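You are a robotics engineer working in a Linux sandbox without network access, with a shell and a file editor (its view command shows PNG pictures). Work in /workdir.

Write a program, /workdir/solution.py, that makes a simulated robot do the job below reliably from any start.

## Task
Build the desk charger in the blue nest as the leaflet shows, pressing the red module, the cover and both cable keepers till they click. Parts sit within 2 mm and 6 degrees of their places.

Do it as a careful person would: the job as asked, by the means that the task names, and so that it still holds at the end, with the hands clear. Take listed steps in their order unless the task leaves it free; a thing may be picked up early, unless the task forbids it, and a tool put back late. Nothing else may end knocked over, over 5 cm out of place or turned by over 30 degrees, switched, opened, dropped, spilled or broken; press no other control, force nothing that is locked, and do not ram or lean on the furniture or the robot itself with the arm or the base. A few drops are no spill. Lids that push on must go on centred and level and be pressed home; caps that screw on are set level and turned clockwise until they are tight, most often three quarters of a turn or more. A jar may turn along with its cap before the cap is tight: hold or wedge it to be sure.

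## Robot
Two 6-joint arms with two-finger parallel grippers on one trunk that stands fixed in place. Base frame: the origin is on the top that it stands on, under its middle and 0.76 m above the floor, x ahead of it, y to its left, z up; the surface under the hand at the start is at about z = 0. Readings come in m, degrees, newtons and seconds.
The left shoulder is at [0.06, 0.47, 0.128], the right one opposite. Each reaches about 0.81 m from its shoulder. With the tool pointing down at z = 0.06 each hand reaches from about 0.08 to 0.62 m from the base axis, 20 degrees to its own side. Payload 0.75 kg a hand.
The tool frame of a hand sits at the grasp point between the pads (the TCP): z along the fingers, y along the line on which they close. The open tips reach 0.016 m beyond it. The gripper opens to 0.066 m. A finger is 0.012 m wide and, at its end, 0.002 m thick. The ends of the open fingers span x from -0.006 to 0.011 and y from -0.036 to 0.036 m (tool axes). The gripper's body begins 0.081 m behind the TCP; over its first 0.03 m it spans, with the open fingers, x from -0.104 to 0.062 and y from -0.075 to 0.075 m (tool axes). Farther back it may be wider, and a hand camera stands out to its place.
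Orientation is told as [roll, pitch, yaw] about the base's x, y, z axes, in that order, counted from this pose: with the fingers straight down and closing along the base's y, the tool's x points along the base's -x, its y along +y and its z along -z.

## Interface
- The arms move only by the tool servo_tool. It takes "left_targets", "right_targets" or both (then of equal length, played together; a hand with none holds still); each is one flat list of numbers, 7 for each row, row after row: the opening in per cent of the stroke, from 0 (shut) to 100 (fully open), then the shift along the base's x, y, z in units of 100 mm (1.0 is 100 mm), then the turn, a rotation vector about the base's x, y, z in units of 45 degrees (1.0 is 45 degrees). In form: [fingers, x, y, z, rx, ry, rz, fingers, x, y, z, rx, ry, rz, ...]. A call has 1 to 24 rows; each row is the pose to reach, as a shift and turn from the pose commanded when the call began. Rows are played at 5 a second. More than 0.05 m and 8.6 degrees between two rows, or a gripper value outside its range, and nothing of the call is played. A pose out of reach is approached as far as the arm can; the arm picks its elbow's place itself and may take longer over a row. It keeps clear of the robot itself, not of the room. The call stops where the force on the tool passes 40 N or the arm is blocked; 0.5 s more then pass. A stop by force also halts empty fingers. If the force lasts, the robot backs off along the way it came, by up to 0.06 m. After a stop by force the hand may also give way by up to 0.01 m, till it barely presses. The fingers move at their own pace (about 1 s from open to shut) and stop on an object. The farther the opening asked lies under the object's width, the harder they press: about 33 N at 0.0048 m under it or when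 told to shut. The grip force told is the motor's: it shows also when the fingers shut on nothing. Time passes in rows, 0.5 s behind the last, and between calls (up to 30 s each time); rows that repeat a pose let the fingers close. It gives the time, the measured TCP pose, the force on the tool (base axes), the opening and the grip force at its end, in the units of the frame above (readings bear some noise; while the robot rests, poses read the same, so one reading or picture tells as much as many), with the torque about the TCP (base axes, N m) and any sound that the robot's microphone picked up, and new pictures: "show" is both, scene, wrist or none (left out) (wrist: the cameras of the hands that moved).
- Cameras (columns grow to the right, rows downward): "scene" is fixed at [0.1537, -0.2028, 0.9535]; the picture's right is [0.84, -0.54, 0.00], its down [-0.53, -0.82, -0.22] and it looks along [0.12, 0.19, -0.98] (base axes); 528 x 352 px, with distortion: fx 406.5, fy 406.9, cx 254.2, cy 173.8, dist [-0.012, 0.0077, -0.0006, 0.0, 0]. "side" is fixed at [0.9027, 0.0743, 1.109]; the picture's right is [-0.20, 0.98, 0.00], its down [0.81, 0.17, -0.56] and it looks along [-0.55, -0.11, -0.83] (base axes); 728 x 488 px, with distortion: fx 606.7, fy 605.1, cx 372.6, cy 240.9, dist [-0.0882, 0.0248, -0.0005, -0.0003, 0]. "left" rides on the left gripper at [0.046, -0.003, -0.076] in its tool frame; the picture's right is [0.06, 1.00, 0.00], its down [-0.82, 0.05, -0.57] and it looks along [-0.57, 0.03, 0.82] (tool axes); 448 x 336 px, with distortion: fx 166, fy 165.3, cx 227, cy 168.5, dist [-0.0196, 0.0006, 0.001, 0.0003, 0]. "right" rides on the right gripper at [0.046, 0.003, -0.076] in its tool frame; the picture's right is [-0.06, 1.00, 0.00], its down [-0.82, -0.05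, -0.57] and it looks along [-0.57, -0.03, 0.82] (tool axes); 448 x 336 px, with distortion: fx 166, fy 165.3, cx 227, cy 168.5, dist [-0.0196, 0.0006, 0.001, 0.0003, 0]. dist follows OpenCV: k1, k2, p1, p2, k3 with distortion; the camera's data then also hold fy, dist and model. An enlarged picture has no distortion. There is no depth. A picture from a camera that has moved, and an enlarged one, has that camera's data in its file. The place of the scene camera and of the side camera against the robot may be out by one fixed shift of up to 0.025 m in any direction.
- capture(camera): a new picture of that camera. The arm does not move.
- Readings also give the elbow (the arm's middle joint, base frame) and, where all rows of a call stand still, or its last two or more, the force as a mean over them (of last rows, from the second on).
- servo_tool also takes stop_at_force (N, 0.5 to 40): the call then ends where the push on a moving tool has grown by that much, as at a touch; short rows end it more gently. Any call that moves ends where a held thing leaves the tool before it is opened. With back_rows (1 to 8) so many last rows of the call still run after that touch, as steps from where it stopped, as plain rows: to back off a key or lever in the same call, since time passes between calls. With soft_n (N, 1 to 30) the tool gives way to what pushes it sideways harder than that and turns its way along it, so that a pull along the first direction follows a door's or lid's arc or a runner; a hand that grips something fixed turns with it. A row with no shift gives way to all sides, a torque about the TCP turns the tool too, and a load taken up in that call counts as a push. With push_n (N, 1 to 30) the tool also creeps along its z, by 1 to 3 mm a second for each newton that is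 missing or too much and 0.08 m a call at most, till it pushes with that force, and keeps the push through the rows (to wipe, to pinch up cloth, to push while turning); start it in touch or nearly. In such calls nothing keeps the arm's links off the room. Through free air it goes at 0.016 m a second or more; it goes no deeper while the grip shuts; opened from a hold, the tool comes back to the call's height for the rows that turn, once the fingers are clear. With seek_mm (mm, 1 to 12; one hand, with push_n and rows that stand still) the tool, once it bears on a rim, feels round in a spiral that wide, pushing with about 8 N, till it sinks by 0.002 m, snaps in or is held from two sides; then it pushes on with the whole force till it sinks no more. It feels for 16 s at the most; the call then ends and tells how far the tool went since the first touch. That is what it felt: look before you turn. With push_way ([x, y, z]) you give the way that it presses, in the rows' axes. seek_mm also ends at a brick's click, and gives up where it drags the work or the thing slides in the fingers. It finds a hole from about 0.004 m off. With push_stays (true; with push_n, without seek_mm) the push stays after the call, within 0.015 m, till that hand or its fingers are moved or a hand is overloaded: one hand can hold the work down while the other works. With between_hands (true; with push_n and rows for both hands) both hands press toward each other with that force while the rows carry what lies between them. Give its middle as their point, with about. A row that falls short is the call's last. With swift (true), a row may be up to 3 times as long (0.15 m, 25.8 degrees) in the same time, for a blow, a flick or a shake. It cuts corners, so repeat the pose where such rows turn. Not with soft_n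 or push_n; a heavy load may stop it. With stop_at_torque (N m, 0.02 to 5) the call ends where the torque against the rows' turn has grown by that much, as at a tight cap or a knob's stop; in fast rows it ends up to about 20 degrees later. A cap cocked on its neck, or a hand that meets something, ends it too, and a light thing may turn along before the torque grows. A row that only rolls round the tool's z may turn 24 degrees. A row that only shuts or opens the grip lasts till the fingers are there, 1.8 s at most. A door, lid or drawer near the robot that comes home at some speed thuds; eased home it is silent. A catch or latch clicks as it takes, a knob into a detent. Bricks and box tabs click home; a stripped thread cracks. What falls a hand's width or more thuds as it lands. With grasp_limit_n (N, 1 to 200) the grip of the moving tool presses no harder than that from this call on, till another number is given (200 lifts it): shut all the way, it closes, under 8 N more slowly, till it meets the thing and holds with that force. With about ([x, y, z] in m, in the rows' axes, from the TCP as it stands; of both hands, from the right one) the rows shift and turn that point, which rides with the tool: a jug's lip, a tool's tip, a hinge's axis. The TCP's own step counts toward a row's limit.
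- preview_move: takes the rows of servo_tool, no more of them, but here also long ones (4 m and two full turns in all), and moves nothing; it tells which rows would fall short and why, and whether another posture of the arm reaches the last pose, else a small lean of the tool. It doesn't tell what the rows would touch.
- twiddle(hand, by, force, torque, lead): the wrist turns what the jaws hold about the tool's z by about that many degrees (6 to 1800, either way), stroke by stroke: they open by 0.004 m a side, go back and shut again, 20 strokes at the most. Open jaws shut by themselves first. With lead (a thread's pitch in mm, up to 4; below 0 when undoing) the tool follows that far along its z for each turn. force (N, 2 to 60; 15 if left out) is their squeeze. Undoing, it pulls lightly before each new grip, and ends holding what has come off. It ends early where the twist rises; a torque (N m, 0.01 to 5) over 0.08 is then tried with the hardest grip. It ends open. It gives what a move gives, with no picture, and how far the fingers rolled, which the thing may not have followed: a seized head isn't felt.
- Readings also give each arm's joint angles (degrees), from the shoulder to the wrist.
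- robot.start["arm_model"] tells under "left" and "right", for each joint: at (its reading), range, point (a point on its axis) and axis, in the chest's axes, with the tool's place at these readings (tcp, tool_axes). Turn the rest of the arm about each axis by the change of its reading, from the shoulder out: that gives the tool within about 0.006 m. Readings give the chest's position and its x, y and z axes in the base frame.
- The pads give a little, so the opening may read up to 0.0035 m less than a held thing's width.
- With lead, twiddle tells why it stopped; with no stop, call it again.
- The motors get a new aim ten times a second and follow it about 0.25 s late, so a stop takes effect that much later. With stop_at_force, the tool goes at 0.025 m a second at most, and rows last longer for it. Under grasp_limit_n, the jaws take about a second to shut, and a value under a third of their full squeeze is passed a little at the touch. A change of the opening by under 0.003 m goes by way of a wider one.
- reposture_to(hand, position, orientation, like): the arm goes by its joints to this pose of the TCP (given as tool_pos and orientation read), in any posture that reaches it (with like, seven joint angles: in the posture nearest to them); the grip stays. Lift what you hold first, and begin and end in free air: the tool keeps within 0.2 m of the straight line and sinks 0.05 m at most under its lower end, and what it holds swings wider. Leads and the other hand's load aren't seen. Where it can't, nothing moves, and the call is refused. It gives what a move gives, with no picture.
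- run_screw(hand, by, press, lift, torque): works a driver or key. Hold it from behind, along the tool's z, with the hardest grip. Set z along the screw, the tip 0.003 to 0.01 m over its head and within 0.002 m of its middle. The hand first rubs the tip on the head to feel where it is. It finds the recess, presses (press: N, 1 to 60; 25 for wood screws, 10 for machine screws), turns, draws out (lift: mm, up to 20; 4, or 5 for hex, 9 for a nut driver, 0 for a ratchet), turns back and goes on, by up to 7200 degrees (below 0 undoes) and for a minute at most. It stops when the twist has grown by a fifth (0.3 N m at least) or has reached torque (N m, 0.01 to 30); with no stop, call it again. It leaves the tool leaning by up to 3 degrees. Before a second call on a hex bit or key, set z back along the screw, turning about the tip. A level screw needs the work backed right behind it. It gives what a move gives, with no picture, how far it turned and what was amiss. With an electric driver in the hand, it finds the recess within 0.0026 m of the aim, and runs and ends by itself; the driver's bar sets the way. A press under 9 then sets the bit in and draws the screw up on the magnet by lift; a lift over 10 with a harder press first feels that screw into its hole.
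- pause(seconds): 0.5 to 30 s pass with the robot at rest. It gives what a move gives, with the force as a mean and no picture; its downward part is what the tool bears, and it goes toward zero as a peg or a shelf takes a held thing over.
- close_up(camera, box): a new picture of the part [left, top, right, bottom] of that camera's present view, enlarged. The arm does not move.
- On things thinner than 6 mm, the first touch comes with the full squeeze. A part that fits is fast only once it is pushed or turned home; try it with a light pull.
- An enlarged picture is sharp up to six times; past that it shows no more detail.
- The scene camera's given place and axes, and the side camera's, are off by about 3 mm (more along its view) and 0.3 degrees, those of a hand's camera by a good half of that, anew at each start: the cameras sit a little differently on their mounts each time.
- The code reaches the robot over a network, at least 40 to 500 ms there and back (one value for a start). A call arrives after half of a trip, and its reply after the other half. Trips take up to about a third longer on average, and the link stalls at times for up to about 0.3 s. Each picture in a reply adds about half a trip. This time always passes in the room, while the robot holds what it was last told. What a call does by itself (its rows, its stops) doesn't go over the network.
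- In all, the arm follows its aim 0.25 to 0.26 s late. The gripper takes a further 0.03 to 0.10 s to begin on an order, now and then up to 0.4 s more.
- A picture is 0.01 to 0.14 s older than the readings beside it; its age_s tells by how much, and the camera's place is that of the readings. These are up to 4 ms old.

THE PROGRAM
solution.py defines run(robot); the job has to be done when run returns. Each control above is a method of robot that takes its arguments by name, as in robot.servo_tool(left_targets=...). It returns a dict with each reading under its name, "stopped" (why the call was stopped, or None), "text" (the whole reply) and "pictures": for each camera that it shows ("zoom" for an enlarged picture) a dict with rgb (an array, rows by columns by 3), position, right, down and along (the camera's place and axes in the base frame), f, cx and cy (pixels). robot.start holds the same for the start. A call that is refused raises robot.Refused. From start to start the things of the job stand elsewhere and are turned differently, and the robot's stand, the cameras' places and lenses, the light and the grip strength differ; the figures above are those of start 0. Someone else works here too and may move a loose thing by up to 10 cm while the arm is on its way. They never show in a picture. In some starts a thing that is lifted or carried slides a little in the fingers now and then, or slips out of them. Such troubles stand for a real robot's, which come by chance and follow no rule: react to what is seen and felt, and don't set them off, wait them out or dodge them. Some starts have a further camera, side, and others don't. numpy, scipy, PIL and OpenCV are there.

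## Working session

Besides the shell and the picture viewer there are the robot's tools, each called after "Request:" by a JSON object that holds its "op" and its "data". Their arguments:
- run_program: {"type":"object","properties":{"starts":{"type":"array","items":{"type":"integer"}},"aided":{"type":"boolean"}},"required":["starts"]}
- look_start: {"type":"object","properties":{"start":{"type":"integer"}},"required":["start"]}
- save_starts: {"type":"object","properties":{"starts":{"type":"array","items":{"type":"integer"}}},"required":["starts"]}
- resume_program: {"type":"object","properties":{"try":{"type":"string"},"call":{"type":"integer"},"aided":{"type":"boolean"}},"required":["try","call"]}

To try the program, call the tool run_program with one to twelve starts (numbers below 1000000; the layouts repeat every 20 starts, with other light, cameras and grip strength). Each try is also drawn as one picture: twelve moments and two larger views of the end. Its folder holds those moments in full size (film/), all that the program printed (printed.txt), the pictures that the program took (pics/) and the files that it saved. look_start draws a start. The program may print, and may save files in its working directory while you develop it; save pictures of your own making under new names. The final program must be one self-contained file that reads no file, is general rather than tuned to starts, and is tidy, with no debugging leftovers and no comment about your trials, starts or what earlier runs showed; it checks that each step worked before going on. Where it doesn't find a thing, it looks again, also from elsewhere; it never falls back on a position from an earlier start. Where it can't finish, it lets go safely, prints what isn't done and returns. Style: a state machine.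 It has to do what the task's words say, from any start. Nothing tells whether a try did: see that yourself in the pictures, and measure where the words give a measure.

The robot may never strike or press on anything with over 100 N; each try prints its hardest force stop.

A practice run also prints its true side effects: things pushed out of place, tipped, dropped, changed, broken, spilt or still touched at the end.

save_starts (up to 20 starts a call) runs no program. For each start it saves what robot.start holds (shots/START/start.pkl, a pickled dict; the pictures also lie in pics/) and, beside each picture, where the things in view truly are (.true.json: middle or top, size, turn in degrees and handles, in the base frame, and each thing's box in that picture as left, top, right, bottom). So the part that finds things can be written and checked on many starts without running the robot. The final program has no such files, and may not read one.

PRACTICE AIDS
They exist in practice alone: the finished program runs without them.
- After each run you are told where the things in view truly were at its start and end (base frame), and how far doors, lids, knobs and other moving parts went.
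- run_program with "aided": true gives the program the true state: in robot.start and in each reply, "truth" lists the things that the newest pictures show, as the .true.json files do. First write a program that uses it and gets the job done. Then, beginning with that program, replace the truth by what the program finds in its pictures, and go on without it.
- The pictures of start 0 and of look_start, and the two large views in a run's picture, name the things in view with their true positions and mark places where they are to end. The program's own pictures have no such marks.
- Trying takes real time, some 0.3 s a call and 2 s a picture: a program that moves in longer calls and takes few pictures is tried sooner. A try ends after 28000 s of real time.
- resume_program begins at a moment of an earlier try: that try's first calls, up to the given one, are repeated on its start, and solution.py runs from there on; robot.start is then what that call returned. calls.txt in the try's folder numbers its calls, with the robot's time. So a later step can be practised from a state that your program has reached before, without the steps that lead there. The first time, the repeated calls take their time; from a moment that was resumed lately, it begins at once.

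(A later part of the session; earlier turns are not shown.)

```bash
cd /workdir; cat src/d_fit.py src/e_find.py
```

```text
# ---------------------------------------------------------------- pictures and pose fitting

def camera_pose(picture):
    u, _, vt = np.linalg.svd(np.c_[picture['right'], picture['down'], picture['along']])
    return pose(u @ vt, np.array(picture['position']) * 1000)


class View:
    """An undistorted picture, the pose of its camera, and the things that may stand in the way."""

    def __init__(self, picture, camera, source=None):
        self.picture, self.source = picture, source
        self.mount = inv(source.pose) @ camera if source else None
        self.rgb = cv2.GaussianBlur(picture['rgb'].astype(np.float32), (0, 0), 0.8)
        self.f, self.centre = picture['f'], np.array([picture['cx'], picture['cy']])
        self.shape = np.array(self.rgb.shape[1::-1])
        self.camera, self.blockers, self.colours = camera, [], {}
        self.dx = cv2.Scharr(self.rgb, cv2.CV_32F, 1, 0, scale=1 / 32)
        self.dy = cv2.Scharr(self.rgb, cv2.CV_32F, 0, 1, scale=1 / 32)

    def refresh(self):
        """Takes over what has been learnt since about where the camera is."""
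        self.camera = self.source.pose @ self.mount

    def crop(self, point, field):
        """The part of the view that shows a field that wide round a point."""
        pixel, depth = self.project(point)
        half = field / 2 * self.f / depth
        (u0, v0), (u1, v1) = np.clip(pixel - half, 0, self.shape - 16).astype(int), np.clip(pixel + half, 16, self.shape).astype(int)
        part = View(dict(rgb=self.picture['rgb'][v0:v1, u0:u1], f=self.f, cx=self.centre[0] - u0, cy=self.centre[1] - v0), self.camera)
        part.blockers = self.blockers
        return part

    def suits(self, colour):
        """For each pixel, whether it could have this colour: 0 to 1."""
        if colour not in self.colours:
            self.colours[colour] = likeness(self.rgb, colour, 2.0)
        return self.colours[colour]

    def project(self, points):
        local = apply(inv(self.camera), points)
        depth = np.maximum(local[..., 2:], 1.0)
        return local[..., :2] / depth * self.f + self.centre, depth[..., 0]

    def ray(self, pixels):
        pixels = np.asarray(pixels, float)
        return unit(np.insert((pixels - self.centre) / self.f, 2, 1.0, axis=-1) @ self.camera[:3, :3].T)

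    def on_level(self, pixels, height):
        ray = self.ray(pixels)
        return self.camera[:3, 3] + ray * ((height - self.camera[2, 3]) / np.minimum(ray[..., 2:], -0.05))

    def inside(self, pixels, margin=3):
        return ((pixels > margin) & (pixels < self.shape - 1 - margin)).all(-1)

    def free(self, points):
        """Which points lie in the picture and behind none of the blockers."""
        free = self.inside(self.project(points)[0])
        for model, T in self.blockers:
            back = inv(T)
            free[free] = ~model.hides(apply(back, points[free]), apply(back, self.camera[:3, 3]))
        return free

    def sample(self, image, pixels):
        flat = pixels.reshape(-1, pixels.shape[-2], 2).astype(np.float32)
        values = cv2.remap(image, flat, None, cv2.INTER_LINEAR, borderMode=cv2.BORDER_REPLICATE)
        return values.reshape(*pixels.shape[:-1], -1)


def unstacked(pixels, along, cell):
    """The length that each piece of edge counts for, where several may lie on one another in the picture."""
    lengths, cells = np.linalg.norm(along, axis=1), (pixels // cell).astype(np.int64)
    upright = np.abs(along[:, 0]) > np.abs(along[:, 1])
    group = np.unique((cells[:, 0] * 100000 + cells[:, 1]) * 2 + upright, return_inverse=True)[1]
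    return lengths * np.minimum(1, 1.4 * cell / (np.bincount(group, lengths)[group] + 1e-9))


class Contour:
    """The edges of a model that show in one view."""

    def __init__(self, view, model, T, most=500):
        self.view, self.model = view, model
        index, points, rim, outward, colours = model.edges_seen(apply(inv(T), view.camera[:3, 3]))
        keep = np.flatnonzero(view.free(apply(T, points + 0.5 * outward)))
        self.share, self.thinning = len(keep) / max(len(points), 1), max(len(keep) / most, 1)
        keep = keep[np.linspace(0, len(keep) - 1, min(most, len(keep))).astype(int)]
        self.index, self.points, self.rim, self.outward = index[keep], points[keep], rim[keep], outward[keep]
        self.colours = colours[keep]

    def lay(self, T):
        """Projects the edges; slope tells how far each one moves across itself for a step of the pose."""
        view, world = self.view, apply(T, self.points)
        self.pixels, depth = view.project(world)
        along = view.project(world + 0.1 * self.model.along[self.index] @ T[:3, :3].T)[0] - self.pixels
        self.scale = view.f / depth
        pieces = 10 * along * self.model.length[self.index, None]
        self.weight = unstacked(self.pixels, pieces, max(2.5, self.model.spacing * self.scale.mean())) / self.scale
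        self.length = self.weight.sum() * self.thinning
        self.weight /= max(self.weight.mean(), 1e-9)
        self.across = unit(along) @ [[0, 1], [-1, 0]]
        out = view.project(world + 0.1 * self.outward @ T[:3, :3].T)[0] - self.pixels
        self.across *= np.where((out * self.across).sum(1) < 0, -1, 1)[:, None]
        local = np.c_[self.across, -(self.across * (self.pixels - view.centre)).sum(1) / view.f] * self.scale[:, None]
        push = local @ view.camera[:3, :3].T
        self.slope = np.c_[push, np.radians(np.cross(world - T[:3, 3], push))]

    def search(self, reach):
        """Finds the picture's edges on short lines across the model's."""
        steps = np.arange(-reach, reach + 1.0)
        lines = self.pixels[:, None] + self.across[:, None] * steps[:, None]
        dx, dy = self.view.sample(self.view.dx, lines), self.view.sample(self.view.dy, lines)
        a, b = self.across[:, None, :1].astype(np.float32), self.across[:, None, 1:].astype(np.float32)
        across, along = ((dx * a + dy * b) ** 2).sum(2), ((dy * a - dx * b) ** 2).sum(2)
        size = np.sqrt(across)
        low, mid, high = size[:, :-2], size[:, 1:-1], size[:, 2:]
        peak = (mid > low) & (mid >= high)
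        self.offset = steps[1:-1] + peak * 0.5 * (high - low) / np.maximum(2 * mid - low - high, 1e-6)
        sharp = (across / (across + along + 1e-6))[:, 1:-1] ** 6
        self.strength = peak * sharp * mid ** 2 / (mid ** 2 + 3.5 ** 2) * (0.15 + 0.85 * self.coloured(lines))
        self.pull = self.strength * np.sqrt(np.minimum(mid, 40) / 10 + 0.2)

    def coloured(self, lines):
        """Whether an edge at each step of the lines would have the model's colours beside it."""
        suit = np.zeros(lines.shape[:2], np.float32)
        for k in np.unique(self.colours):
            mine = (self.colours == k).any(1)
            suit[mine] = np.maximum(suit[mine], self.view.sample(self.view.suits(self.model.colours[k]), lines[mine])[..., 0])
        nearby = cv2.dilate(np.pad(suit, ((0, 0), (1, 1)), mode='edge'), np.ones((1, 3)))
        inner, outer = nearby[:, :-4], nearby[:, 4:]
        return np.where(self.rim[:, None], inner, np.minimum(inner, outer))

    def residual(self, moved, width):
        miss = self.offset - moved[:, None]
        vote = self.pull * np.exp(-0.5 * (miss / width) ** 2)
        total = vote.sum(1)
        return (vote * miss).sum(1) / (total + 1e-9), self.weight * total / (total + 0.25)

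    def support(self, width=1.2):
        return (self.strength * np.exp(-0.5 * (self.offset / width) ** 2)).max(1)


def fit(model, T, views, widths=(5, 3, 1.6, 1.0), prior=None, most=500):
    """Moves a pose till the model's edges lie on the pictures'.

    widths: how far off, in pixels, an edge may be in each round.
    prior: a pose and the 6x6 information that holds the result near it.
    Returns the pose, the share of edges found, and the information in the pictures.
    """
    info, contours = np.zeros((6, 6)), []
    for width in widths:
        contours = [c for c in (Contour(view, model, T, most) for view in views) if len(c.index) > 5]
        if not contours:
            return T, 0.0, info
        for c in contours:
            c.lay(T)
            c.search(int(3 * width) + 2)
        step = np.zeros(6)
        for _ in range(5):
            info, force = np.zeros((6, 6)), np.zeros(6)
            for c in contours:
                miss, weight = c.residual(c.slope @ step, width)
                weight = weight * min(1.0, 60 / len(miss)) / (0.5 * width) ** 2
                info += (c.slope.T * weight) @ c.slope
                force += c.slope.T @ (weight * miss)
            stiffness = info + 0.02 * np.eye(6)
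            if prior is not None:
                stiffness, force = stiffness + prior[1], force + prior[1] @ (gap(prior[0], T) - step)
            step += np.linalg.solve(stiffness, force)
        T = nudged(T, step)
    for c in contours:
        c.lay(T)
        c.search(4)
    found = sum(c.support() @ c.weight for c in contours) / sum(c.weight.sum() for c in contours)
    return T, float(found), info


def anneal(model, T, view, doubt, seed):
    """Tries many poses that the covariance allows, ever closer round the best, and returns the best."""
    contour, dice = Contour(view, model, T, 220), np.random.default_rng(seed)
    if len(contour.index) <= 5:
        return T
    contour.lay(T)
    root = np.linalg.cholesky(doubt)
    slope = (contour.slope @ root).astype(np.float32)
    blur = np.linalg.norm(slope, axis=1).max()
    reach = int(min(3 * blur, 80)) + 4
    contour.search(reach)
    starts = np.arange(len(slope)) * (2 * reach - 1) + reach - 0.5
    draws = 1.2 * dice.standard_normal((2000, 6), np.float32)
    for scatter in (0.5, 0.35, 0.24, 0.16, 0.1, 0.06, 0.04):
        width = max(0.3 * scatter * blur, 1.0)
        table = cv2.GaussianBlur(contour.strength.astype(np.float32), (0, 1), width) * 2.5 * width
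        table = (np.minimum(table, 1) - 0.5 * cv2.blur(np.minimum(table, 1), (int(8 * width), 1))).ravel()
        moved = np.clip(draws @ slope.T, 1 - reach, reach - 1)
        score = table[(moved + starts).astype(np.int32)] @ contour.weight / len(slope) - 0.002 * (draws ** 2).sum(1)
        best = draws[np.argsort(-score)[:int(10 + 120 * scatter)]]
        draws = np.vstack([best, best[dice.integers(len(best), size=900)] + scatter * dice.standard_normal((900, 6), np.float32)])
    return nudged(T, root @ best[0])


class Matcher:
    """Slides a model's edges over a shrunken picture."""

    BINS = 12

    def __init__(self, view, zoom, slack=1.0):
        self.view, self.zoom = view, min(zoom, 1.0)
        small = cv2.resize(view.rgb, None, fx=self.zoom, fy=self.zoom, interpolation=cv2.INTER_AREA)
        small = cv2.GaussianBlur(small, (0, 0), 0.6)
        dx, dy = cv2.Scharr(small, cv2.CV_32F, 1, 0, scale=1 / 32), cv2.Scharr(small, cv2.CV_32F, 0, 1, scale=1 / 32)
        xx, xy, yy = (dx * dx).sum(2), (dx * dy).sum(2), (dy * dy).sum(2)
        size = np.sqrt(xx + yy)
        size *= size > 0.6 * cv2.dilate(size, np.ones((3, 3)))
        strength, heading = size ** 2 / (size ** 2 + 6.0 ** 2), np.arctan2(2 * xy, xx - yy)
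        self.pad = max(small.shape[:2]) // 2
        self.maps = []
        for k in range(self.BINS):
            match = strength * (0.5 + 0.5 * np.cos(heading - 2 * np.pi * k / self.BINS)) ** 8
            match = cv2.GaussianBlur(cv2.dilate(match, np.ones((3, 3))), (0, 0), 0.8 * slack)
            match -= 0.6 * cv2.blur(match, (15, 15))
            self.maps.append(cv2.copyMakeBorder(match, *[self.pad] * 4, cv2.BORDER_CONSTANT, value=0.1))

    def scores(self, model, T, first, count):
        """The table of scores for the shifts, in shrunken pixels, from the first on."""
        view = self.view
        index, points, *_ = model.edges_seen(apply(inv(T), view.camera[:3, 3]))
        world = apply(T, points)
        pixels, depth = view.project(world)
        along = view.project(world + model.along[index] @ T[:3, :3].T * model.length[index, None])[0] - pixels
        run = np.cumsum(unstacked(pixels, along, 2.5 / self.zoom))
        pick = np.searchsorted(run, (np.arange(80) + 0.5) / 80 * run[-1])
        bins = np.round((np.arctan2(along[pick, 1], along[pick, 0]) / np.pi + 0.5) * self.BINS).astype(int) % self.BINS
        spots = np.round((pixels[pick] + 0.5) * self.zoom - 0.5).astype(int) + self.pad + first
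        total = np.zeros(count[::-1], np.float32)
        for k, (u, v) in zip(bins, np.clip(spots, 0, np.subtract(self.maps[0].shape[::-1], count))):
            total += self.maps[k][v:v + count[1], u:u + count[0]]
        return total / len(pick) * np.sqrt(run[-1] * depth.mean() / view.f / (5 * model.size))

    def best(self, model, T, reach):
        """The best score within reach pixels, and the pose moved there on its level."""
        reach = min(int(reach * self.zoom), self.pad)
        table = self.scores(model, T, -reach, (2 * reach + 1,) * 2)
        v, u = np.unravel_index(table.argmax(), table.shape)
        middle = apply(T, model.middle)
        moved = self.view.on_level(self.view.project(middle)[0] + np.subtract((u, v), reach) / self.zoom, middle[2])
        return float(table[v, u]), shift(*(moved - middle)) @ T


# ---------------------------------------------------------------- recognising things

# For each colour: its hue and how far that may be off, and its ranges of saturation and value.
# In a model, a second word after the colour marks a detail that counts on its own.
SHADES = {
    'black': (0, 180, 0.0, 0.3, 0.0, 0.36), 'grey': (0, 180, 0.0, 0.2, 0.14, 0.68), 'metal': (0, 180, 0.0, 0.24, 0.12, 1.0),
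    'steel': (0, 180, 0.0, 0.24, 0.33, 1.0), 'white': (0, 180, 0.0, 0.24, 0.4, 1.0),
    'blue': (219, 12, 0.3, 1.0, 0.15, 1.0), 'navy': (223, 12, 0.28, 1.0, 0.15, 0.85), 'red': (0, 10, 0.35, 1.0, 0.15, 1.0),
    'orange': (24, 8, 0.5, 1.0, 0.2, 1.0), 'gold': (42, 14, 0.25, 1.0, 0.3, 1.0), 'yellow': (53, 10, 0.38, 1.0, 0.2, 1.0),
    'green': (134, 18, 0.2, 1.0, 0.1, 0.9), 'mint': (124, 16, 0.27, 0.6, 0.3, 1.0),
    'brass': (88, 51, 0.25, 1.0, 0.1, 1.0), 'gleam': (45, 40, 0.03, 0.3, 0.7, 1.0), 'glare': (0, 180, 0.0, 0.27, 0.8, 1.0),
}
# How some colours look where they mirror the lamps, and how much that counts.
SHEENS = {'black': ('grey', 0.7), 'gold': ('gleam', 1.0), 'brass': ('glare', 1.0)}


def likeness(rgb, colour, lenience=1.0):
    """How well each pixel, in an array of rows, suits the colour: 0 to 1."""
    colour = colour.split()[0]
    hue, off, s0, s1, v0, v1 = SHADES[colour]
    h, s, v = np.moveaxis(cv2.cvtColor(rgb / np.float32(255), cv2.COLOR_RGB2HSV), -1, 0)
    miss = np.maximum.reduce([(np.abs((h - hue + 180) % 360 - 180) - off) / 10, (s0 - s) / 0.1,
                              (s - s1) / 0.1 * np.minimum(v / 0.25 / lenience, 1) ** 2, (v0 - v) / 0.1,
                              (np.minimum(v, 1) - v1) / 0.1])
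    sheen, credit = SHEENS.get(colour, (None, 0))
    return np.clip(1 - miss / lenience, credit and credit * likeness(rgb, sheen, lenience), 1)


def colour_match(view, model, T):
    """The share of the visible surface that has the right colour, and a bonus for each colour seen."""
    eye = apply(inv(T), view.camera[:3, 3])
    index = model.faces_seen(eye)
    index = index[view.free(apply(T, model.skin[index]))]
    if len(index) < 5:
        return 0.0, 0.0
    rgb = view.sample(view.rgb, view.project(apply(T, model.skin[index]))[0][None])
    weight = (model.skin_normal[index] * unit(eye - model.skin[index])).sum(1)
    total, bonus = 0.0, 0.0
    for k, colour in enumerate(model.colours):
        mine = model.skin_colour[index] == k
        if mine.any():
            match = likeness(rgb[:, mine], colour)[0] @ weight[mine]
            total += match
            bonus += (match / weight[mine].sum() - 0.5) * min(1.0, weight[mine].sum() / 4) * (4 if 'pad' in colour else 1)
    return total / weight.sum(), bonus


class Sighting:
    """A pose of a thing, and how well one picture bears it out."""

    def __init__(self, view, model, T):
        self.T, self.support, self.colour, self.score = T, 0.0, 0.0, -9.0
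        contour = Contour(view, model, T, 700)
        self.share = contour.share
        if len(contour.index) > 5:
            contour.lay(T)
            contour.search(4)
            found, lengths = contour.support(), contour.weight * contour.length / contour.weight.sum()
            self.support = found @ lengths / contour.length
            self.colour, bonus = colour_match(view, model, T)
            for k, colour in enumerate(model.colours):
                detail = lengths * (contour.colours == k).any(1) * (' ' in colour)
                bonus += 2.5 * (found - 0.4) @ detail / max(detail.sum(), 14)
            self.score = (self.support - 0.3) * np.sqrt(contour.length / (5 * model.size)) + 0.5 * (self.colour - 1) + 0.1 * bonus


def lying_ways(kind, step, rests=None):
    """The distinct rotations in which the thing may rest on a level surface."""
    ways = []
    for up in kind.rests if rests is None else rests:
        period = 360 / len(kind.twins) if abs(up[2]) > 0.5 else 360
        ways += [rot(Z * yaw) @ aligning(up, Z) for yaw in np.arange(0, period, step)]
    return ways


def twin_near(kind, T, near):
    """Of the poses in which the thing looks the same as in T, the one nearest to another."""
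    return min((T @ twin for twin in kind.twins), key=lambda U: angle(U @ inv(near)))


def distinct(kind, poses, most):
    kept = []
    for T in poses:
        middle = apply(T, kind.model.middle)
        if all(np.linalg.norm(middle - apply(U, kind.model.middle)) > 0.25 * kind.model.size
               or angle(twin_near(kind, T, U) @ inv(U)) > 17 for U in kept):
            kept.append(T)
        if len(kept) == most:
            break
    return kept


def edge_widths(size):
    """The rounds of a fit that starts far off, for a thing that is so many pixels large."""
    return [width for width in (14, 9, 6, 4, 2.5, 1.6) if width < 0.04 * size] + [1.0]


def recognise(view, kind, place, reach, room=None, firmness=(0,) * 6):
    """The likeliest poses of a thing whose middle is within reach of a place, best first.

    room: what the thing may lie or lean on; without it, it is flat on the table.
    firmness: for each axis, how much the fit keeps to the resting pose that it starts from.
    """
    model, floors = kind.model, room.floors(place, reach + 0.3 * kind.model.size) if room else [0]
    scale = view.f / view.project(np.array([place[0], place[1], max(floors)]))[1]
    matcher, widths = Matcher(view, 80 / (scale * model.size)), edge_widths(scale * model.size)

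    def matched(poses, span, most):
        ranked = sorted((matcher.best(model, T, span * scale) for T in poses), key=lambda found: -found[0])
        return distinct(kind, (T for _, T in ranked if not room or room.bears(model, T)), most)

    def fitted(poses):
        hold, doubt = np.diag(np.add([0.02, 0.02, 0.05, 0.02, 0.02, 0.01], firmness)), np.diag(np.square([1, 1, 1.3, 1.2, 1.2, 3]))
        for rank, T in enumerate(poses):
            fits = [fit(model, T, [view], widths, (T, hold), 300)]
            if rank < 4 and not any(firmness):
                fits.append(fit(model, anneal(model, T, view, doubt, rank), [view], widths[-3:], (T, hold), 300))
            yield Sighting(view, model, max(fits, key=lambda found: found[1])[0])

    level = [kind.resting(R, place, floor) for R in lying_ways(kind, 10) for floor in floors]
    found = list(fitted(matched(level, reach, 8)))
    if len(floors) > 1 and max([0] + [s.support for s in found]) < 0.68:
        ranked = sorted((matcher.best(model, T, reach * scale) for T in level[::len(floors)]), key=lambda found: -found[0])
        leaning = [kind.resting(rot(rot(Z * way) @ X * lean) @ T[:3, :3], apply(T, model.middle), min(floors))
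                   for T in distinct(kind, [T for _, T in ranked], 4) for way in range(0, 360, 45) for lean in (17, 34)]
        found += fitted(matched(leaning, 0.25 * model.size, 5))
    found.sort(key=lambda s: -s.score)
    kept = distinct(kind, [s.T for s in found], 5)
    return [s for s in found if any(s.T is T for T in kept)]


def colour_patches(view, model, place, reach, room):
    """Where the best patches of a thing's main colour near a place would put its middle."""
    tint = likeness(view.rgb, model.colours[np.bincount(model.skin_colour).argmax()]) > 0.9
    for finger in view.source.holder.fingers():
        tint &= ~silhouette(view, apply(finger.pose, finger.kind.model.hull), 0)
    size = model.size * view.f / view.project(place)[1]
    tint = cv2.GaussianBlur(tint.astype(np.float32), (0, 0), 0.15 * size)
    tint *= silhouette(view, place + box(reach + 8, reach + 8, (-10, 25), None, reach).points, 0)
    for _ in range(3):
        pixel = np.unravel_index(tint.argmax(), tint.shape)[::-1]
        if tint.max() > 0.15:
            line = (view.on_level(pixel, height) for height in range(70, 0, -2))
            yield next(point for point in line if point[2] < room.height(point, 3) + 7)
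        cv2.circle(tint, tuple(map(int, pixel)), int(size / 2), 0, -1)


def recognise_fallen(view, kind, place, reach, room):
    """The likeliest poses of a small thing that may lie at any angle near a place, in a view from the hand."""
    model = kind.model
    size = model.size * view.f / view.project(place)[1]
    matcher, widths = Matcher(view, 55 / size), edge_widths(size)
    headings, heights = np.arange(70) * 137.5 % 360, np.linspace(-0.99, 0.99, 70)
    ups = [rot(Z * heading) @ (np.sqrt(1 - z * z), 0, z) for heading, z in zip(headings, heights) if heading < max(360 / len(kind.twins), 45)]
    ways = [rot(Z * yaw) @ aligning(up, Z) for up in ups for yaw in range(0, 360, 18)]
    hold, found = np.diag([0.02] * 3 + [0.005] * 3), []
    for spot in colour_patches(view, model, place, reach, room):
        ranked = sorted((matcher.best(model, pose(R, spot - R @ model.middle), size / 5) for R in ways), key=lambda match: -match[0])
        for seed, T in enumerate(distinct(kind, [T for _, T in ranked], 14)):
            swing = lever(T[:3, 3] - apply(T, model.middle)) * (2, 2, 4, 7, 7, 7)
            fits = [fit(model, T, [view], widths, (T, hold), 300),
                    fit(model, anneal(model, T, view, swing @ swing.T, seed), [view], widths[-3:], (T, hold), 300)]
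            found.append(Sighting(view, model, max(fits, key=lambda result: result[1])[0]))
    return [seen for seen in found if seen.score > 0.05 and not room.buries(model, seen.T)]


def weighed(views, kind, poses, expected, trust):
    """Rival accounts of how a thing lies, best first; each is a sighting in each view, near one of the poses.

    The trust is added to the merit of an account in which the thing is turned as expected.
    """
    model = kind.model

    def sighted(view, T, mm):
        middle, doubt = apply(T, model.middle), np.diag([mm ** 2] * 3 + [3.0 ** 2] * 3)
        for ray in (unit(middle - other.camera[:3, 3]) for other in (view, views[-1])):
            doubt[:3, :3] += 2 * mm ** 2 * np.outer(ray, ray)
        doubt = lever(T[:3, 3] - middle) @ doubt @ lever(T[:3, 3] - middle).T
        starts = [T] + [anneal(model, T, view, doubt, seed) for seed in range(2)]
        fits = [fit(model, start, [view], (2.5, 1.6, 1.0), (T, np.linalg.inv(doubt)), 300) for start in starts]
        return Sighting(view, model, max(fits, key=lambda found: found[1])[0])

    def merit(rival):
        return sum(seen.score for seen in rival) + trust * (angle(twin_near(kind, rival[-1].T, expected) @ inv(expected)) < 35)

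    rivals = [[sighted(view, T, 1.8) for view in views] for T in distinct(kind, poses, 5)]
    for best in sorted(rivals, key=merit)[-1:]:
        rivals += [[sighted(view, seen.T @ flip, 0.7) for view, seen in zip(views, best)] for flip in kind.flips]
    rivals.sort(key=merit, reverse=True)
    kept = distinct(kind, [rival[-1].T for rival in rivals], 3)
    return [(merit(rival), rival) for rival in rivals if any(rival[-1].T is T for T in kept)]


def silhouette(view, points, margin):
    """The pixels within the margin, in mm, of the hull of some points."""
    mask = cv2.fillConvexPoly(np.zeros(view.shape[::-1], np.uint8), cv2.convexHull(view.project(points)[0].astype(np.int32)), 1)
    size = np.ones((2 * round(abs(margin) * view.f / view.camera[2, 3]) + 1,) * 2)
    return (cv2.dilate if margin > 0 else cv2.erode)(mask, size) > 0


def foreign(view, tray):
    """The pixels of a top view that show neither the bare mat nor the bare tray."""
    red, green, blue = np.moveaxis(view.rgb, -1, 0)
    mat = (green > 1.04 * red + 1) & (green > 0.97 * blue) & (green > 1.03 * (red + blue) / 2 + 1)
    edges = np.sqrt((view.dx ** 2 + view.dy ** 2).sum(2)) > 5 + 0.04 * green
    hull = apply(tray.pose, TRAY.model.hull)
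    top, whole = silhouette(view, hull[hull[:, 2] > TRAY_TOP / 2], -2), silhouette(view, hull, 2)
    found = np.where(whole, edges & top, edges | ~mat).astype(np.uint8)
    return cv2.morphologyEx(found, cv2.MORPH_CLOSE, cv2.getStructuringElement(cv2.MORPH_ELLIPSE, (11, 11))) > 0


def likely_places(view, kind, most, strange=None):
    """The places in a top view where the thing's edges and colours match best.

    strange: the pixels that nothing explains so far; a small thing has to be an island of them.
    """
    model, scale = kind.model, view.f / view.camera[2, 3]
    matcher = Matcher(view, 6.6 / np.sqrt(model.size) / scale)
    shape = np.round(view.shape * matcher.zoom).astype(int)
    width = 0.13 * model.size * scale * matcher.zoom

    def blurred(image, widths=1):
        return cv2.GaussianBlur(cv2.resize(image.astype(np.float32), tuple(shape), interpolation=cv2.INTER_AREA), (0, 0), widths * width)

    shares = np.bincount(model.skin_colour, minlength=len(model.colours)) / len(model.skin)
    weight = sum(np.minimum(blurred(likeness(view.rgb, colour, 1.5), 1 if share > 0.9 else 1.6), 0.6 * share)
                 for colour, share in zip(model.colours, shares)) ** 2 / 0.36
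    if strange is not None:
        weight *= np.minimum(blurred(strange) / 0.6, 1) * np.clip(1.3 - 1.8 * blurred(strange, 5), 0, 1)
    edges, cell = np.zeros_like(weight), int(0.21 * view.f * matcher.zoom)
    for u, v in itertools.product(range(0, shape[0], cell), range(0, shape[1], cell)):
        area = edges[v:v + cell, u:u + cell]
        if weight[v:v + cell, u:u + cell].max() > 0.25 * weight.max():
            place = view.on_level((np.array([u, v]) + cell / 2) / matcher.zoom, 10)
            for R in lying_ways(kind, 100 / np.sqrt(model.size)):
                T = kind.resting(R, place, 0 if kind in (NEST, TRAY) else TRAY_TOP / 2)
                middle = view.project(apply(T, model.middle))[0]
                first = np.array([u, v]) - np.round((middle + 0.5) * matcher.zoom - 0.5).astype(int)
                np.maximum(area, matcher.scores(model, T, first, area.shape[::-1]), out=area)
    merit, places = edges * weight, []
    while len(places) < most and merit.max() > 0.03:
        pixel = np.unravel_index(merit.argmax(), merit.shape)[::-1]
        places.append(view.on_level((np.array(pixel) + 0.5) / matcher.zoom - 0.5, 0.5 * (TRAY_TOP + model.middle[2])))
        cv2.circle(merit, tuple(map(int, pixel)), int(4 * width), 0, -1)
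    return places
```

```bash
cd /workdir; cat src/f_arm.py src/g_belief.py
```

```text
# ---------------------------------------------------------------- the arms

TIP = np.array([2.9, 0.0, 16.0])  # the middle between the fingertips, in the tool frame
PAD = TIP - 4 * Z  # the point about which a held part swivels


class Trouble(Exception):
    """Something did not go as planned."""


class Link:
    """The robot's controls, and a count of the clicks that it has heard, less the catches that popped open."""

    def __init__(self, robot):
        self.robot, self.start, self.clicks = robot, robot.start, 0

    def __call__(self, control, **arguments):
        try:
            reply = getattr(self.robot, control)(**arguments)
        except self.robot.Refused as refusal:
            raise Trouble(f'the robot refused a call ({refusal})') from refusal
        heard = str(reply.get('heard'))
        self.clicks += ('snap' in heard or 'click' in heard) - ('pop' in heard)
        return reply


class Arm:
    """One arm: its kinematics, what is known of its errors, and its moves.

    The joints are the heading, the upper arm's lean, the elbow's bend, and the wrist's roll,
    pitch and roll. Goals are true poses of the tool.
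    """

    UPPER, FORE, HAND, STROKE = 305.94, 300.0, 199.7, 66.0
    LOW, HIGH = np.array([-155, -84, 19, -120, 15, -167]), np.array([155, 77, 158, 120, 120, 167])
    # The error of the readings: a fixed part for each joint, two sags, and a part that changes with posture.
    SPREAD = np.array([1.1, 0.8, 0.6, 3.0, 1.2, 3.0, 0.3, 0.3, 0.03, 0.04, 0.05, 0.1, 0.1, 0.12])
    PASSING = slice(8, 14)
    STIFFNESS = np.array([0.75, 4.6, 3.9, 0.4, 1.0, 0.2])  # N m per degree

    def __init__(self, robot, side):
        self.robot, self.side, self.sign = robot, side, 1 if side == 'right' else -1
        self.shoulder = np.array([60.0, -470.0 * self.sign, 128.1])
        self.error, self.slot, self.calibrated = np.zeros(14), None, False
        self.droop, self.friction = np.zeros(6), np.array([0.27, 0.7, 0.3, 0.1, 0.22, 0.27])
        self.take(robot.start)
        self.command, self.adrift, self.opening, self.noted = self.reading, True, self.STROKE, self.joints
        picture = robot.start['pictures'][side]
        self.mount = inv(self.reading) @ camera_pose(picture)
        self.camera = Camera(side, picture, self.mount, self)

    def forward(self, q):
        q = np.moveaxis(np.asarray(q, float), -1, 0)
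        waist = spin(Z, q[0])
        upper, fore = waist @ spin(Y, q[1]), waist @ spin(Y, q[1] + q[2])
        R = fore @ spin(Z, q[3]) @ spin(Y, q[4]) @ spin(Z, q[5])
        return pose(R, self.shoulder + upper[..., 2] * self.UPPER + fore[..., 2] * self.FORE + R[..., 2] * self.HAND)

    def inverse(self, T):
        x, y, z = np.moveaxis(T[..., :3, 3] - T[..., :3, 2] * self.HAND - self.shoulder, -1, 0)
        bend = np.arccos(np.clip((x * x + y * y + z * z - self.UPPER ** 2 - self.FORE ** 2) / (2 * self.UPPER * self.FORE), -1, 1))
        lean = np.arctan2(np.hypot(x, y), z) - np.arctan2(self.FORE * np.sin(bend), self.UPPER + self.FORE * np.cos(bend))
        heading, lean, bend = np.degrees([np.arctan2(y, x), lean, bend])
        M = np.swapaxes(spin(Z, heading) @ spin(Y, lean + bend), -1, -2) @ T[..., :3, :3]
        wrist = np.arctan2(M[..., 1, 2], M[..., 0, 2]), np.arccos(np.clip(M[..., 2, 2], -1, 1)), np.arctan2(M[..., 2, 1], -M[..., 2, 0])
        return np.stack([heading, lean, bend, *np.degrees(wrist)], -1)

    @staticmethod
    def loads(q):
        """How hard the arm's weight pulls on the shoulder and on the elbow, about 1 at full stretch."""
        upper, fore = np.sin(np.radians(q[..., 1])), np.sin(np.radians(q[..., 1] + q[..., 2]))
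        return 0.65 * upper + 0.45 * fore, fore

    def terms(self, q):
        """The matrix that turns the error's parts into errors of the joints."""
        B = np.zeros(q.shape + (14,))
        B[..., :6] = B[..., self.PASSING] = np.eye(6)
        B[..., 1, 6], B[..., 2, 7] = self.loads(q)
        return B

    def true_pose(self, q):
        return self.forward(q + self.terms(q) @ self.error)

    @property
    def pose(self):
        return self.true_pose(self.joints)

    def aim(self, T):
        """The joint readings at which the tool truly has this pose."""
        q = self.inverse(T)
        return q - self.terms(q) @ self.error

    def fingers(self):
        return [Thing(FINGERS[s], shift(0, s * self.width / 2, 0), self) for s in SIDES]

    def slope(self):
        """How the tool's pose depends on the error's parts."""
        q = self.joints + self.terms(self.joints) @ self.error
        here = self.forward(q)
        return np.array([gap(T, here) for T in self.forward(q + 0.01 * np.eye(6))]).T * 100 @ self.terms(q)

    def correct(self, step):
        self.error = self.error + step

    def strain(self, T):
        """A cost for coming near the joints' limits, or near the pole with the forearm; infinite if too near."""
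        q, span = self.aim(T), (T[..., :3, 3] - T[..., :3, 2] * self.HAND - self.shoulder)[..., :2]
        share = np.clip(-span @ self.shoulder[:2] / (span * span).sum(-1), 0, 1)
        pole = np.linalg.norm(self.shoulder[:2] + share[..., None] * span, axis=-1, keepdims=True)
        room = np.concatenate([np.minimum(q - self.LOW, self.HIGH - q), pole - 50], -1)
        cost = (np.clip(1 - room / (10, 10, 22, 50, 12, 14, 35), 0, 1) ** 2).sum(-1)
        return np.where((room > 0).all(-1), cost, np.inf)

    def take(self, reply):
        def value(name):
            return np.array(reply[f'{self.side}_{name}'], float)

        R = Rotation.from_euler('xyz', value('orientation'), degrees=True).as_matrix() @ DOWN
        self.reading = pose(R, value('tool_pos') * 1000)
        self.joints, self.width, self.posture = self.inverse(self.reading), float(value('grip_width')) * 1000, value('joint angles')

    def offset(self, q):
        """By how much the command has to exceed the joint readings for the arm to stay there."""
        shoulder, elbow = self.loads(q)
        return self.droop + np.multiply.outer(shoulder, (0, -1.3, 0, 0, 0, 0)) + np.multiply.outer(elbow, (0, 0, -0.6, 0, 0, 0))

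    def play(self, commands, **options):
        """Runs through commanded poses. Returns why it was stopped, or None."""
        for first in range(0, len(commands), 20):
            chunk = commands[first:first + 20]
            rows = [np.r_[100 * self.opening / self.STROKE, gap(T, self.command) / (100, 100, 100, 45, 45, 45)] for T in chunk]
            reply = self.robot('servo_tool', **{f'{self.side}_targets': np.ravel(rows).tolist()}, **options)
            self.take(reply)
            self.command = chunk[-1]
            if reply['stopped']:
                self.command, self.adrift = self.reading, True
                return reply['stopped']
        return None

    def levers(self):
        """The levers, in m, by which the joints push the fingertips down."""
        heights = (self.forward(self.joints + np.vstack([np.zeros(6), np.eye(6)])) @ np.r_[TIP, 1])[:, 2]
        return np.degrees(heights[0] - heights[1:]) / 1000

    def follow(self, way, free=True, force=0):
        """Moves through joint readings, leading each joint by its friction, and learns from where it ends.

        free: nothing is to be touched. force: how hard the tool bears down meanwhile.
        """
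        way = np.array(way)
        sense = np.clip(np.diff(way, axis=0, prepend=[self.joints]) / 0.02, -1, 1)
        if force:
            sense[:, 1] = 1
        leading = way + sense * self.friction
        aims = np.vstack([leading, leading[-1], way[-1]]) + self.offset(np.vstack([way, way[-1], way[-1]]))
        aims += force * self.levers() / self.STIFFNESS
        commands, last = [], self.inverse(self.command)
        for q in aims:
            for count in itertools.count(1):
                poses = self.forward(np.linspace(last, q, count + 1))
                if all(np.linalg.norm(A[:3, 3] - B[:3, 3]) < 42 and angle(A @ inv(B)) < 8 for A, B in zip(poses, poses[1:])):
                    break
            commands += list(poses[1:])
            last = q
        if self.play(commands) and free:
            raise Trouble(f'the {self.side} hand was stopped on its way')
        miss, height = way[-1] - self.joints, self.pose[2, 3]
        self.adrift |= free and np.abs(miss).max() > 1.5
        if free and not self.adrift and (height > 60 or height < self.true_pose(way[-1])[2, 3] + 4):
            miss = np.clip(miss, -0.5, 0.5)
            self.droop += 0.25 * miss
            self.friction = np.clip(self.friction + 0.08 * miss * sense[-1], 0.03, 1.2)

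    def glide(self, goal, stride=8.0, free=True):
        """Moves the tool along a straight line, stride mm in each row."""
        start = self.pose
        step = gap(goal, start)
        count = int(max(np.linalg.norm(step[:3]) / stride, np.linalg.norm(step[3:]) / 5)) + 1
        self.follow(self.aim(np.array([nudged(start, step * k / count) for k in range(1, count + 1)])), free)

    def settle(self, goal, tolerance, tries=4):
        """Nudges the tool till it is within the tolerances along the base's axes."""
        for _ in range(tries):
            if (np.abs(gap(goal, self.pose)[:3]) < tolerance).all():
                return
            self.glide(goal)

    def bear_down(self, force):
        """Pushes straight down; the arm has to be in touch, or nearly."""
        levers = self.levers()
        lead = force * levers / self.STIFFNESS + self.friction * np.clip(levers / 0.05, -1, 1)
        aims = np.linspace(self.inverse(self.command), self.joints + self.offset(self.joints) + lead, 5)[1:]
        return self.play(list(self.forward(aims)) + [self.forward(aims[-1])])

    def relax(self):
        """Stays where it is, without pushing."""
        self.follow([self.joints], free=False)

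    def grip(self, opening, **options):
        self.opening = float(np.clip(opening, 0, self.STROKE))
        self.play([self.command] * 3, **options)

    def anchor(self):
        """Makes the commanded pose a known one again; the hand has to be in free air."""
        T = self.forward(self.joints + self.offset(self.joints))
        orientation = Rotation.from_matrix(T[:3, :3] @ DOWN).as_euler('xyz', degrees=True)
        self.take(self.robot('reposture_to', hand=self.side, position=(T[:3, 3] / 1000).tolist(),
                             orientation=orientation.tolist(), like=self.posture.tolist()))
        self.command, self.adrift = T, False

    def folded(self, heading):
        """The joints with the hand drawn in, this far round from straight ahead towards the other arm."""
        R = rot(Z * heading * self.sign)
        return self.inverse(pose(R @ DOWN, R @ (200, 0, 0) + self.shoulder * (1, 1, 0) + (0, 0, 200)))


# ---------------------------------------------------------------- what is believed about the room

class Thing:
    """A part, a fixture or a camera. Its local pose is in the base frame, or in its holder's tool frame."""

    def __init__(self, kind, local, holder=None):
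        self.kind, self.local, self.holder, self.slot = kind, local, holder, None

    @property
    def pose(self):
        return self.holder.pose @ self.local if self.holder else self.local

    @property
    def middle(self):
        return apply(self.pose, self.kind.model.middle)

    def correct(self, step):
        self.local = nudged(self.local, step)


class Camera(Thing):
    def __init__(self, name, picture, local, holder=None):
        super().__init__(None, local, holder)
        self.name, self.f, self.centre = name, picture['f'], np.array([picture['cx'], picture['cy']])
        self.shape, self.gain = np.array(picture['rgb'].shape[1::-1]), np.ones(3, np.float32)

    def close_up(self, robot, point, field):
        """An enlarged picture of a field that wide, in mm, round a point."""
        local = apply(inv(self.pose), point)
        size = self.shape * np.clip(field / local[2] * self.f / self.shape[1], 1 / 6, 1)
        corner = np.clip(local[:2] / local[2] * self.f + self.centre - size / 2, 0, self.shape - size)
        return self.enlarged(robot, corner, size)

    def enlarged(self, robot, corner, size):
        picture = robot('close_up', camera=self.name, box=np.r_[corner, corner + size].tolist())['pictures']['zoom']
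        return dict(picture, rgb=picture['rgb'] * self.gain)

    def panorama(self, robot, area, resolution):
        """A view of a level area as if the camera looked straight down, joined from enlarged pictures."""
        local = apply(inv(self.pose), area)
        pixels = (local[:, :2] / local[:, 2:] * self.f + self.centre).astype(np.float32)
        low, high = np.maximum(pixels.min(0), 0), np.minimum(pixels.max(0), self.shape)
        size = self.shape / (resolution * local[:, 2].mean() / self.f)
        counts = np.ceil((high - low - 6) / (size - 6)).astype(int)
        tiles = []
        for corner in itertools.product(*(np.linspace(a, b, n) for a, b, n in zip(low, high - size, counts))):
            frame = outline(*np.c_[corner, corner + size]).astype(np.float32)
            if cv2.intersectConvexConvex(frame, cv2.convexHull(pixels))[0] > 100:
                tiles.append(self.enlarged(robot, np.array(corner), size))
        return top_view(tiles, self, area, resolution)


def top_view(tiles, source, area, resolution):
    """Joins pictures from one camera; rows of the result run along y and columns along x."""
    def lens(picture):
        return np.array([[picture['f'], 0, picture['cx']], [0, picture['f'], picture['cy']], [0, 0, 1]])

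    camera = pose(np.c_[Y, X, -Z], source.pose[:3, 3])
    cy, cx, _ = (camera[:3, 3] - area.min(0)) * resolution
    top = dict(f=camera[2, 3] * resolution, cx=cx, cy=cy)
    total = np.zeros((*(np.ptp(area[:, :2], axis=0) * resolution).astype(int), 4), np.float32)
    for tile in tiles:
        fade = np.outer(*(np.minimum(np.arange(n), np.arange(n)[::-1]) for n in tile['rgb'].shape[:2])).astype(np.float32)
        warp = lens(top) @ (inv(camera) @ source.pose)[:3, :3] @ np.linalg.inv(lens(tile))
        total += cv2.warpPerspective(np.dstack([tile['rgb'] * fade[..., None], fade]), warp, total.shape[1::-1])
    return View(dict(top, rgb=total[..., :3] / (total[..., 3:] + 1e-6)), camera, source)


WORLD = Thing(None, np.eye(4))


class Belief:
    """A Kalman filter over the arms' errors and the poses of the cameras and things."""

    def __init__(self):
        self.members, self.P = [], np.zeros((0, 0))

    def admit(self, member, spread):
        """Takes in an arm or thing, or forgets what was known of it, with these standard deviations."""
        if member.slot is None:
            member.slot = slice(len(self.P), len(self.P) + len(spread))
            self.members.append(member)
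            self.P = np.pad(self.P, (0, len(spread)))
        self.P[member.slot], self.P[:, member.slot] = 0, 0
        self.P[member.slot, member.slot] = np.diag(np.square(spread))

    def slope(self, thing, point):
        """How the thing's motion at a point, in the base's axes, depends on the state."""
        J = np.zeros((6, len(self.P)))
        tool = thing.holder.pose if thing.holder else np.eye(4)
        if thing.slot:
            J[:, thing.slot] = lever(point - (tool @ thing.local)[:3, 3]) @ both(tool)
        if thing.holder:
            J[:, thing.holder.slot] = lever(point - tool[:3, 3]) @ thing.holder.slope()
        return J

    def doubt(self, thing, other, slack=(0,) * 6):
        """The covariance of the thing's pose against the other's, in the base's axes, if it may have moved by the slack."""
        point = thing.pose[:3, 3]
        H = self.slope(thing, point) - self.slope(other, point)
        axes = lever(point - thing.middle) @ both(thing.holder.pose if thing.holder else np.eye(4))
        return H @ self.P @ H.T + axes @ np.diag(np.square(slack)) @ axes.T

    def relate(self, thing, other, T, info):
        """Takes in that the thing has pose T if the other is where it is believed to be."""
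        start = other.pose
        relative, moved = inv(start) @ T, np.zeros(len(self.P))
        for _ in range(3):
            now, frame = thing.pose, other.pose
            axes = both(start @ inv(frame))
            H = axes @ (self.slope(thing, now[:3, 3]) - self.slope(other, now[:3, 3]))
            gain = self.P @ H.T @ np.linalg.solve(np.eye(6) + info @ H @ self.P @ H.T, info)
            step = gain @ (axes @ gap(frame @ relative, now) + H @ moved) - moved
            for member in self.members:
                member.correct(step[member.slot])
            moved += step
            if np.abs(step).max() < 0.3:
                break
        self.P -= gain @ H @ self.P
        self.P = (self.P + self.P.T) / 2

    def assume(self, thing, other, T, spread):
        """As relate, with a standard deviation for each of the other's axes."""
        axes = both(other.pose)
        self.relate(thing, other, T, axes @ np.diag(1 / np.square(spread)) @ axes.T)

    def loosen(self, things, spread, centre=None):
        """Allows that the things have moved together by about that much, by default round the first one's middle."""
        G = np.zeros((len(self.P), 6))
        if centre is None:
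            centre = apply(things[0].local, things[0].kind.model.middle)
        for thing in things:
            G[thing.slot] = lever(thing.local[:3, 3] - centre) * spread
        self.P += G @ G.T

    def age(self, arm):
        """Lets the part of the arm's error that changes with posture fade as the arm moves."""
        kept = np.exp(-np.linalg.norm(arm.joints - arm.noted) / 60)
        rows = np.arange(len(self.P))[arm.slot][arm.PASSING]
        arm.error[arm.PASSING] *= kept
        self.P[rows] *= kept
        self.P[:, rows] *= kept
        self.P[rows, rows] += (1 - kept ** 2) * arm.SPREAD[arm.PASSING] ** 2
        arm.noted = arm.joints

    def hand(self, thing, holder):
        """Passes a thing to an arm, or with None to the room."""
        self.age(holder or thing.holder)
        T = thing.pose
        before = self.slope(thing, T[:3, 3])
        thing.holder, thing.local = holder, inv(holder.pose) @ T if holder else T
        after = self.slope(thing, T[:3, 3])
        own = after[:, thing.slot].copy()
        after[:, thing.slot] = 0
        A = np.eye(len(self.P))
        A[thing.slot] = np.linalg.solve(own, before - after)
        self.P = A @ self.P @ A.T

    def sight(self, view, camera, thing, slack=(0,) * 6):
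        """Finds a thing in a view near where it is believed to be, or within the slack of that.

        Returns its pose, the share of its edges found and the information in them.
        """
        model, T = thing.kind.model, thing.pose
        scale = view.f / view.project(thing.middle)[1]
        doubt = self.doubt(thing, camera, slack) + np.diag([0.01, 0.01, 0.01, 0.02, 0.02, 0.02])
        ray, centred = unit(thing.middle - view.camera[:3, 3]), lever(thing.middle - T[:3, 3])
        across = (np.eye(3) - np.outer(ray, ray)) @ centred[:3]
        blur = scale * np.sqrt(np.trace(across @ doubt @ across.T) / 2 + np.trace(doubt[3:, 3:]) * (0.004 * model.size) ** 2)
        prior, fine = (T, np.linalg.inv(6 * doubt)), (2.5, 1.6, 1.0)
        if blur > 0.2 * scale * model.size:
            T = Matcher(view, 110 / (scale * model.size)).best(model, T, 3 * blur)[1]
        widths = [w for w in (14, 9, 6, 4) if w < min(1.3 * blur, 0.04 * scale * model.size)] + list(fine)
        found = [fit(model, T, [view], widths, prior)]
        if blur > 2.5:
            found += [fit(model, anneal(model, prior[0], view, doubt, seed), [view], fine, prior) for seed in range(1 + 2 * (blur > 6))]
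        return max(found, key=lambda result: result[1] - 0.004 * gap(result[0], prior[0]) @ (6 * prior[1]) @ gap(result[0], prior[0]))

    def surprise(self, thing, other, T, info, slack=(0,) * 6):
        """How far a measured pose is from the believed one, in standard deviations."""
        miss = gap(T, thing.pose)
        return float(np.sqrt(abs(miss @ np.linalg.solve(np.eye(6) + info @ self.doubt(thing, other, slack), info @ miss))))


def tempered(info, model, T, eye):
    """The information of a fit, less what is lost because the model is not exact."""
    middle = apply(T, model.middle)
    ray = middle - eye
    floor = np.zeros((6, 6))
    floor[:3, :3] = (0.1 ** 2 + (0.0005 * np.linalg.norm(ray)) ** 2) * np.eye(3) + np.outer(ray, ray) * (0.25 / model.size) ** 2
    floor[3:, 3:] = (np.eye(3) - 0.7 * np.outer(unit(ray), unit(ray))) * (30 / model.size) ** 2
    floor = lever(T[:3, 3] - middle) @ floor @ lever(T[:3, 3] - middle).T
    return np.linalg.solve(np.eye(6) + info @ floor, info)
```

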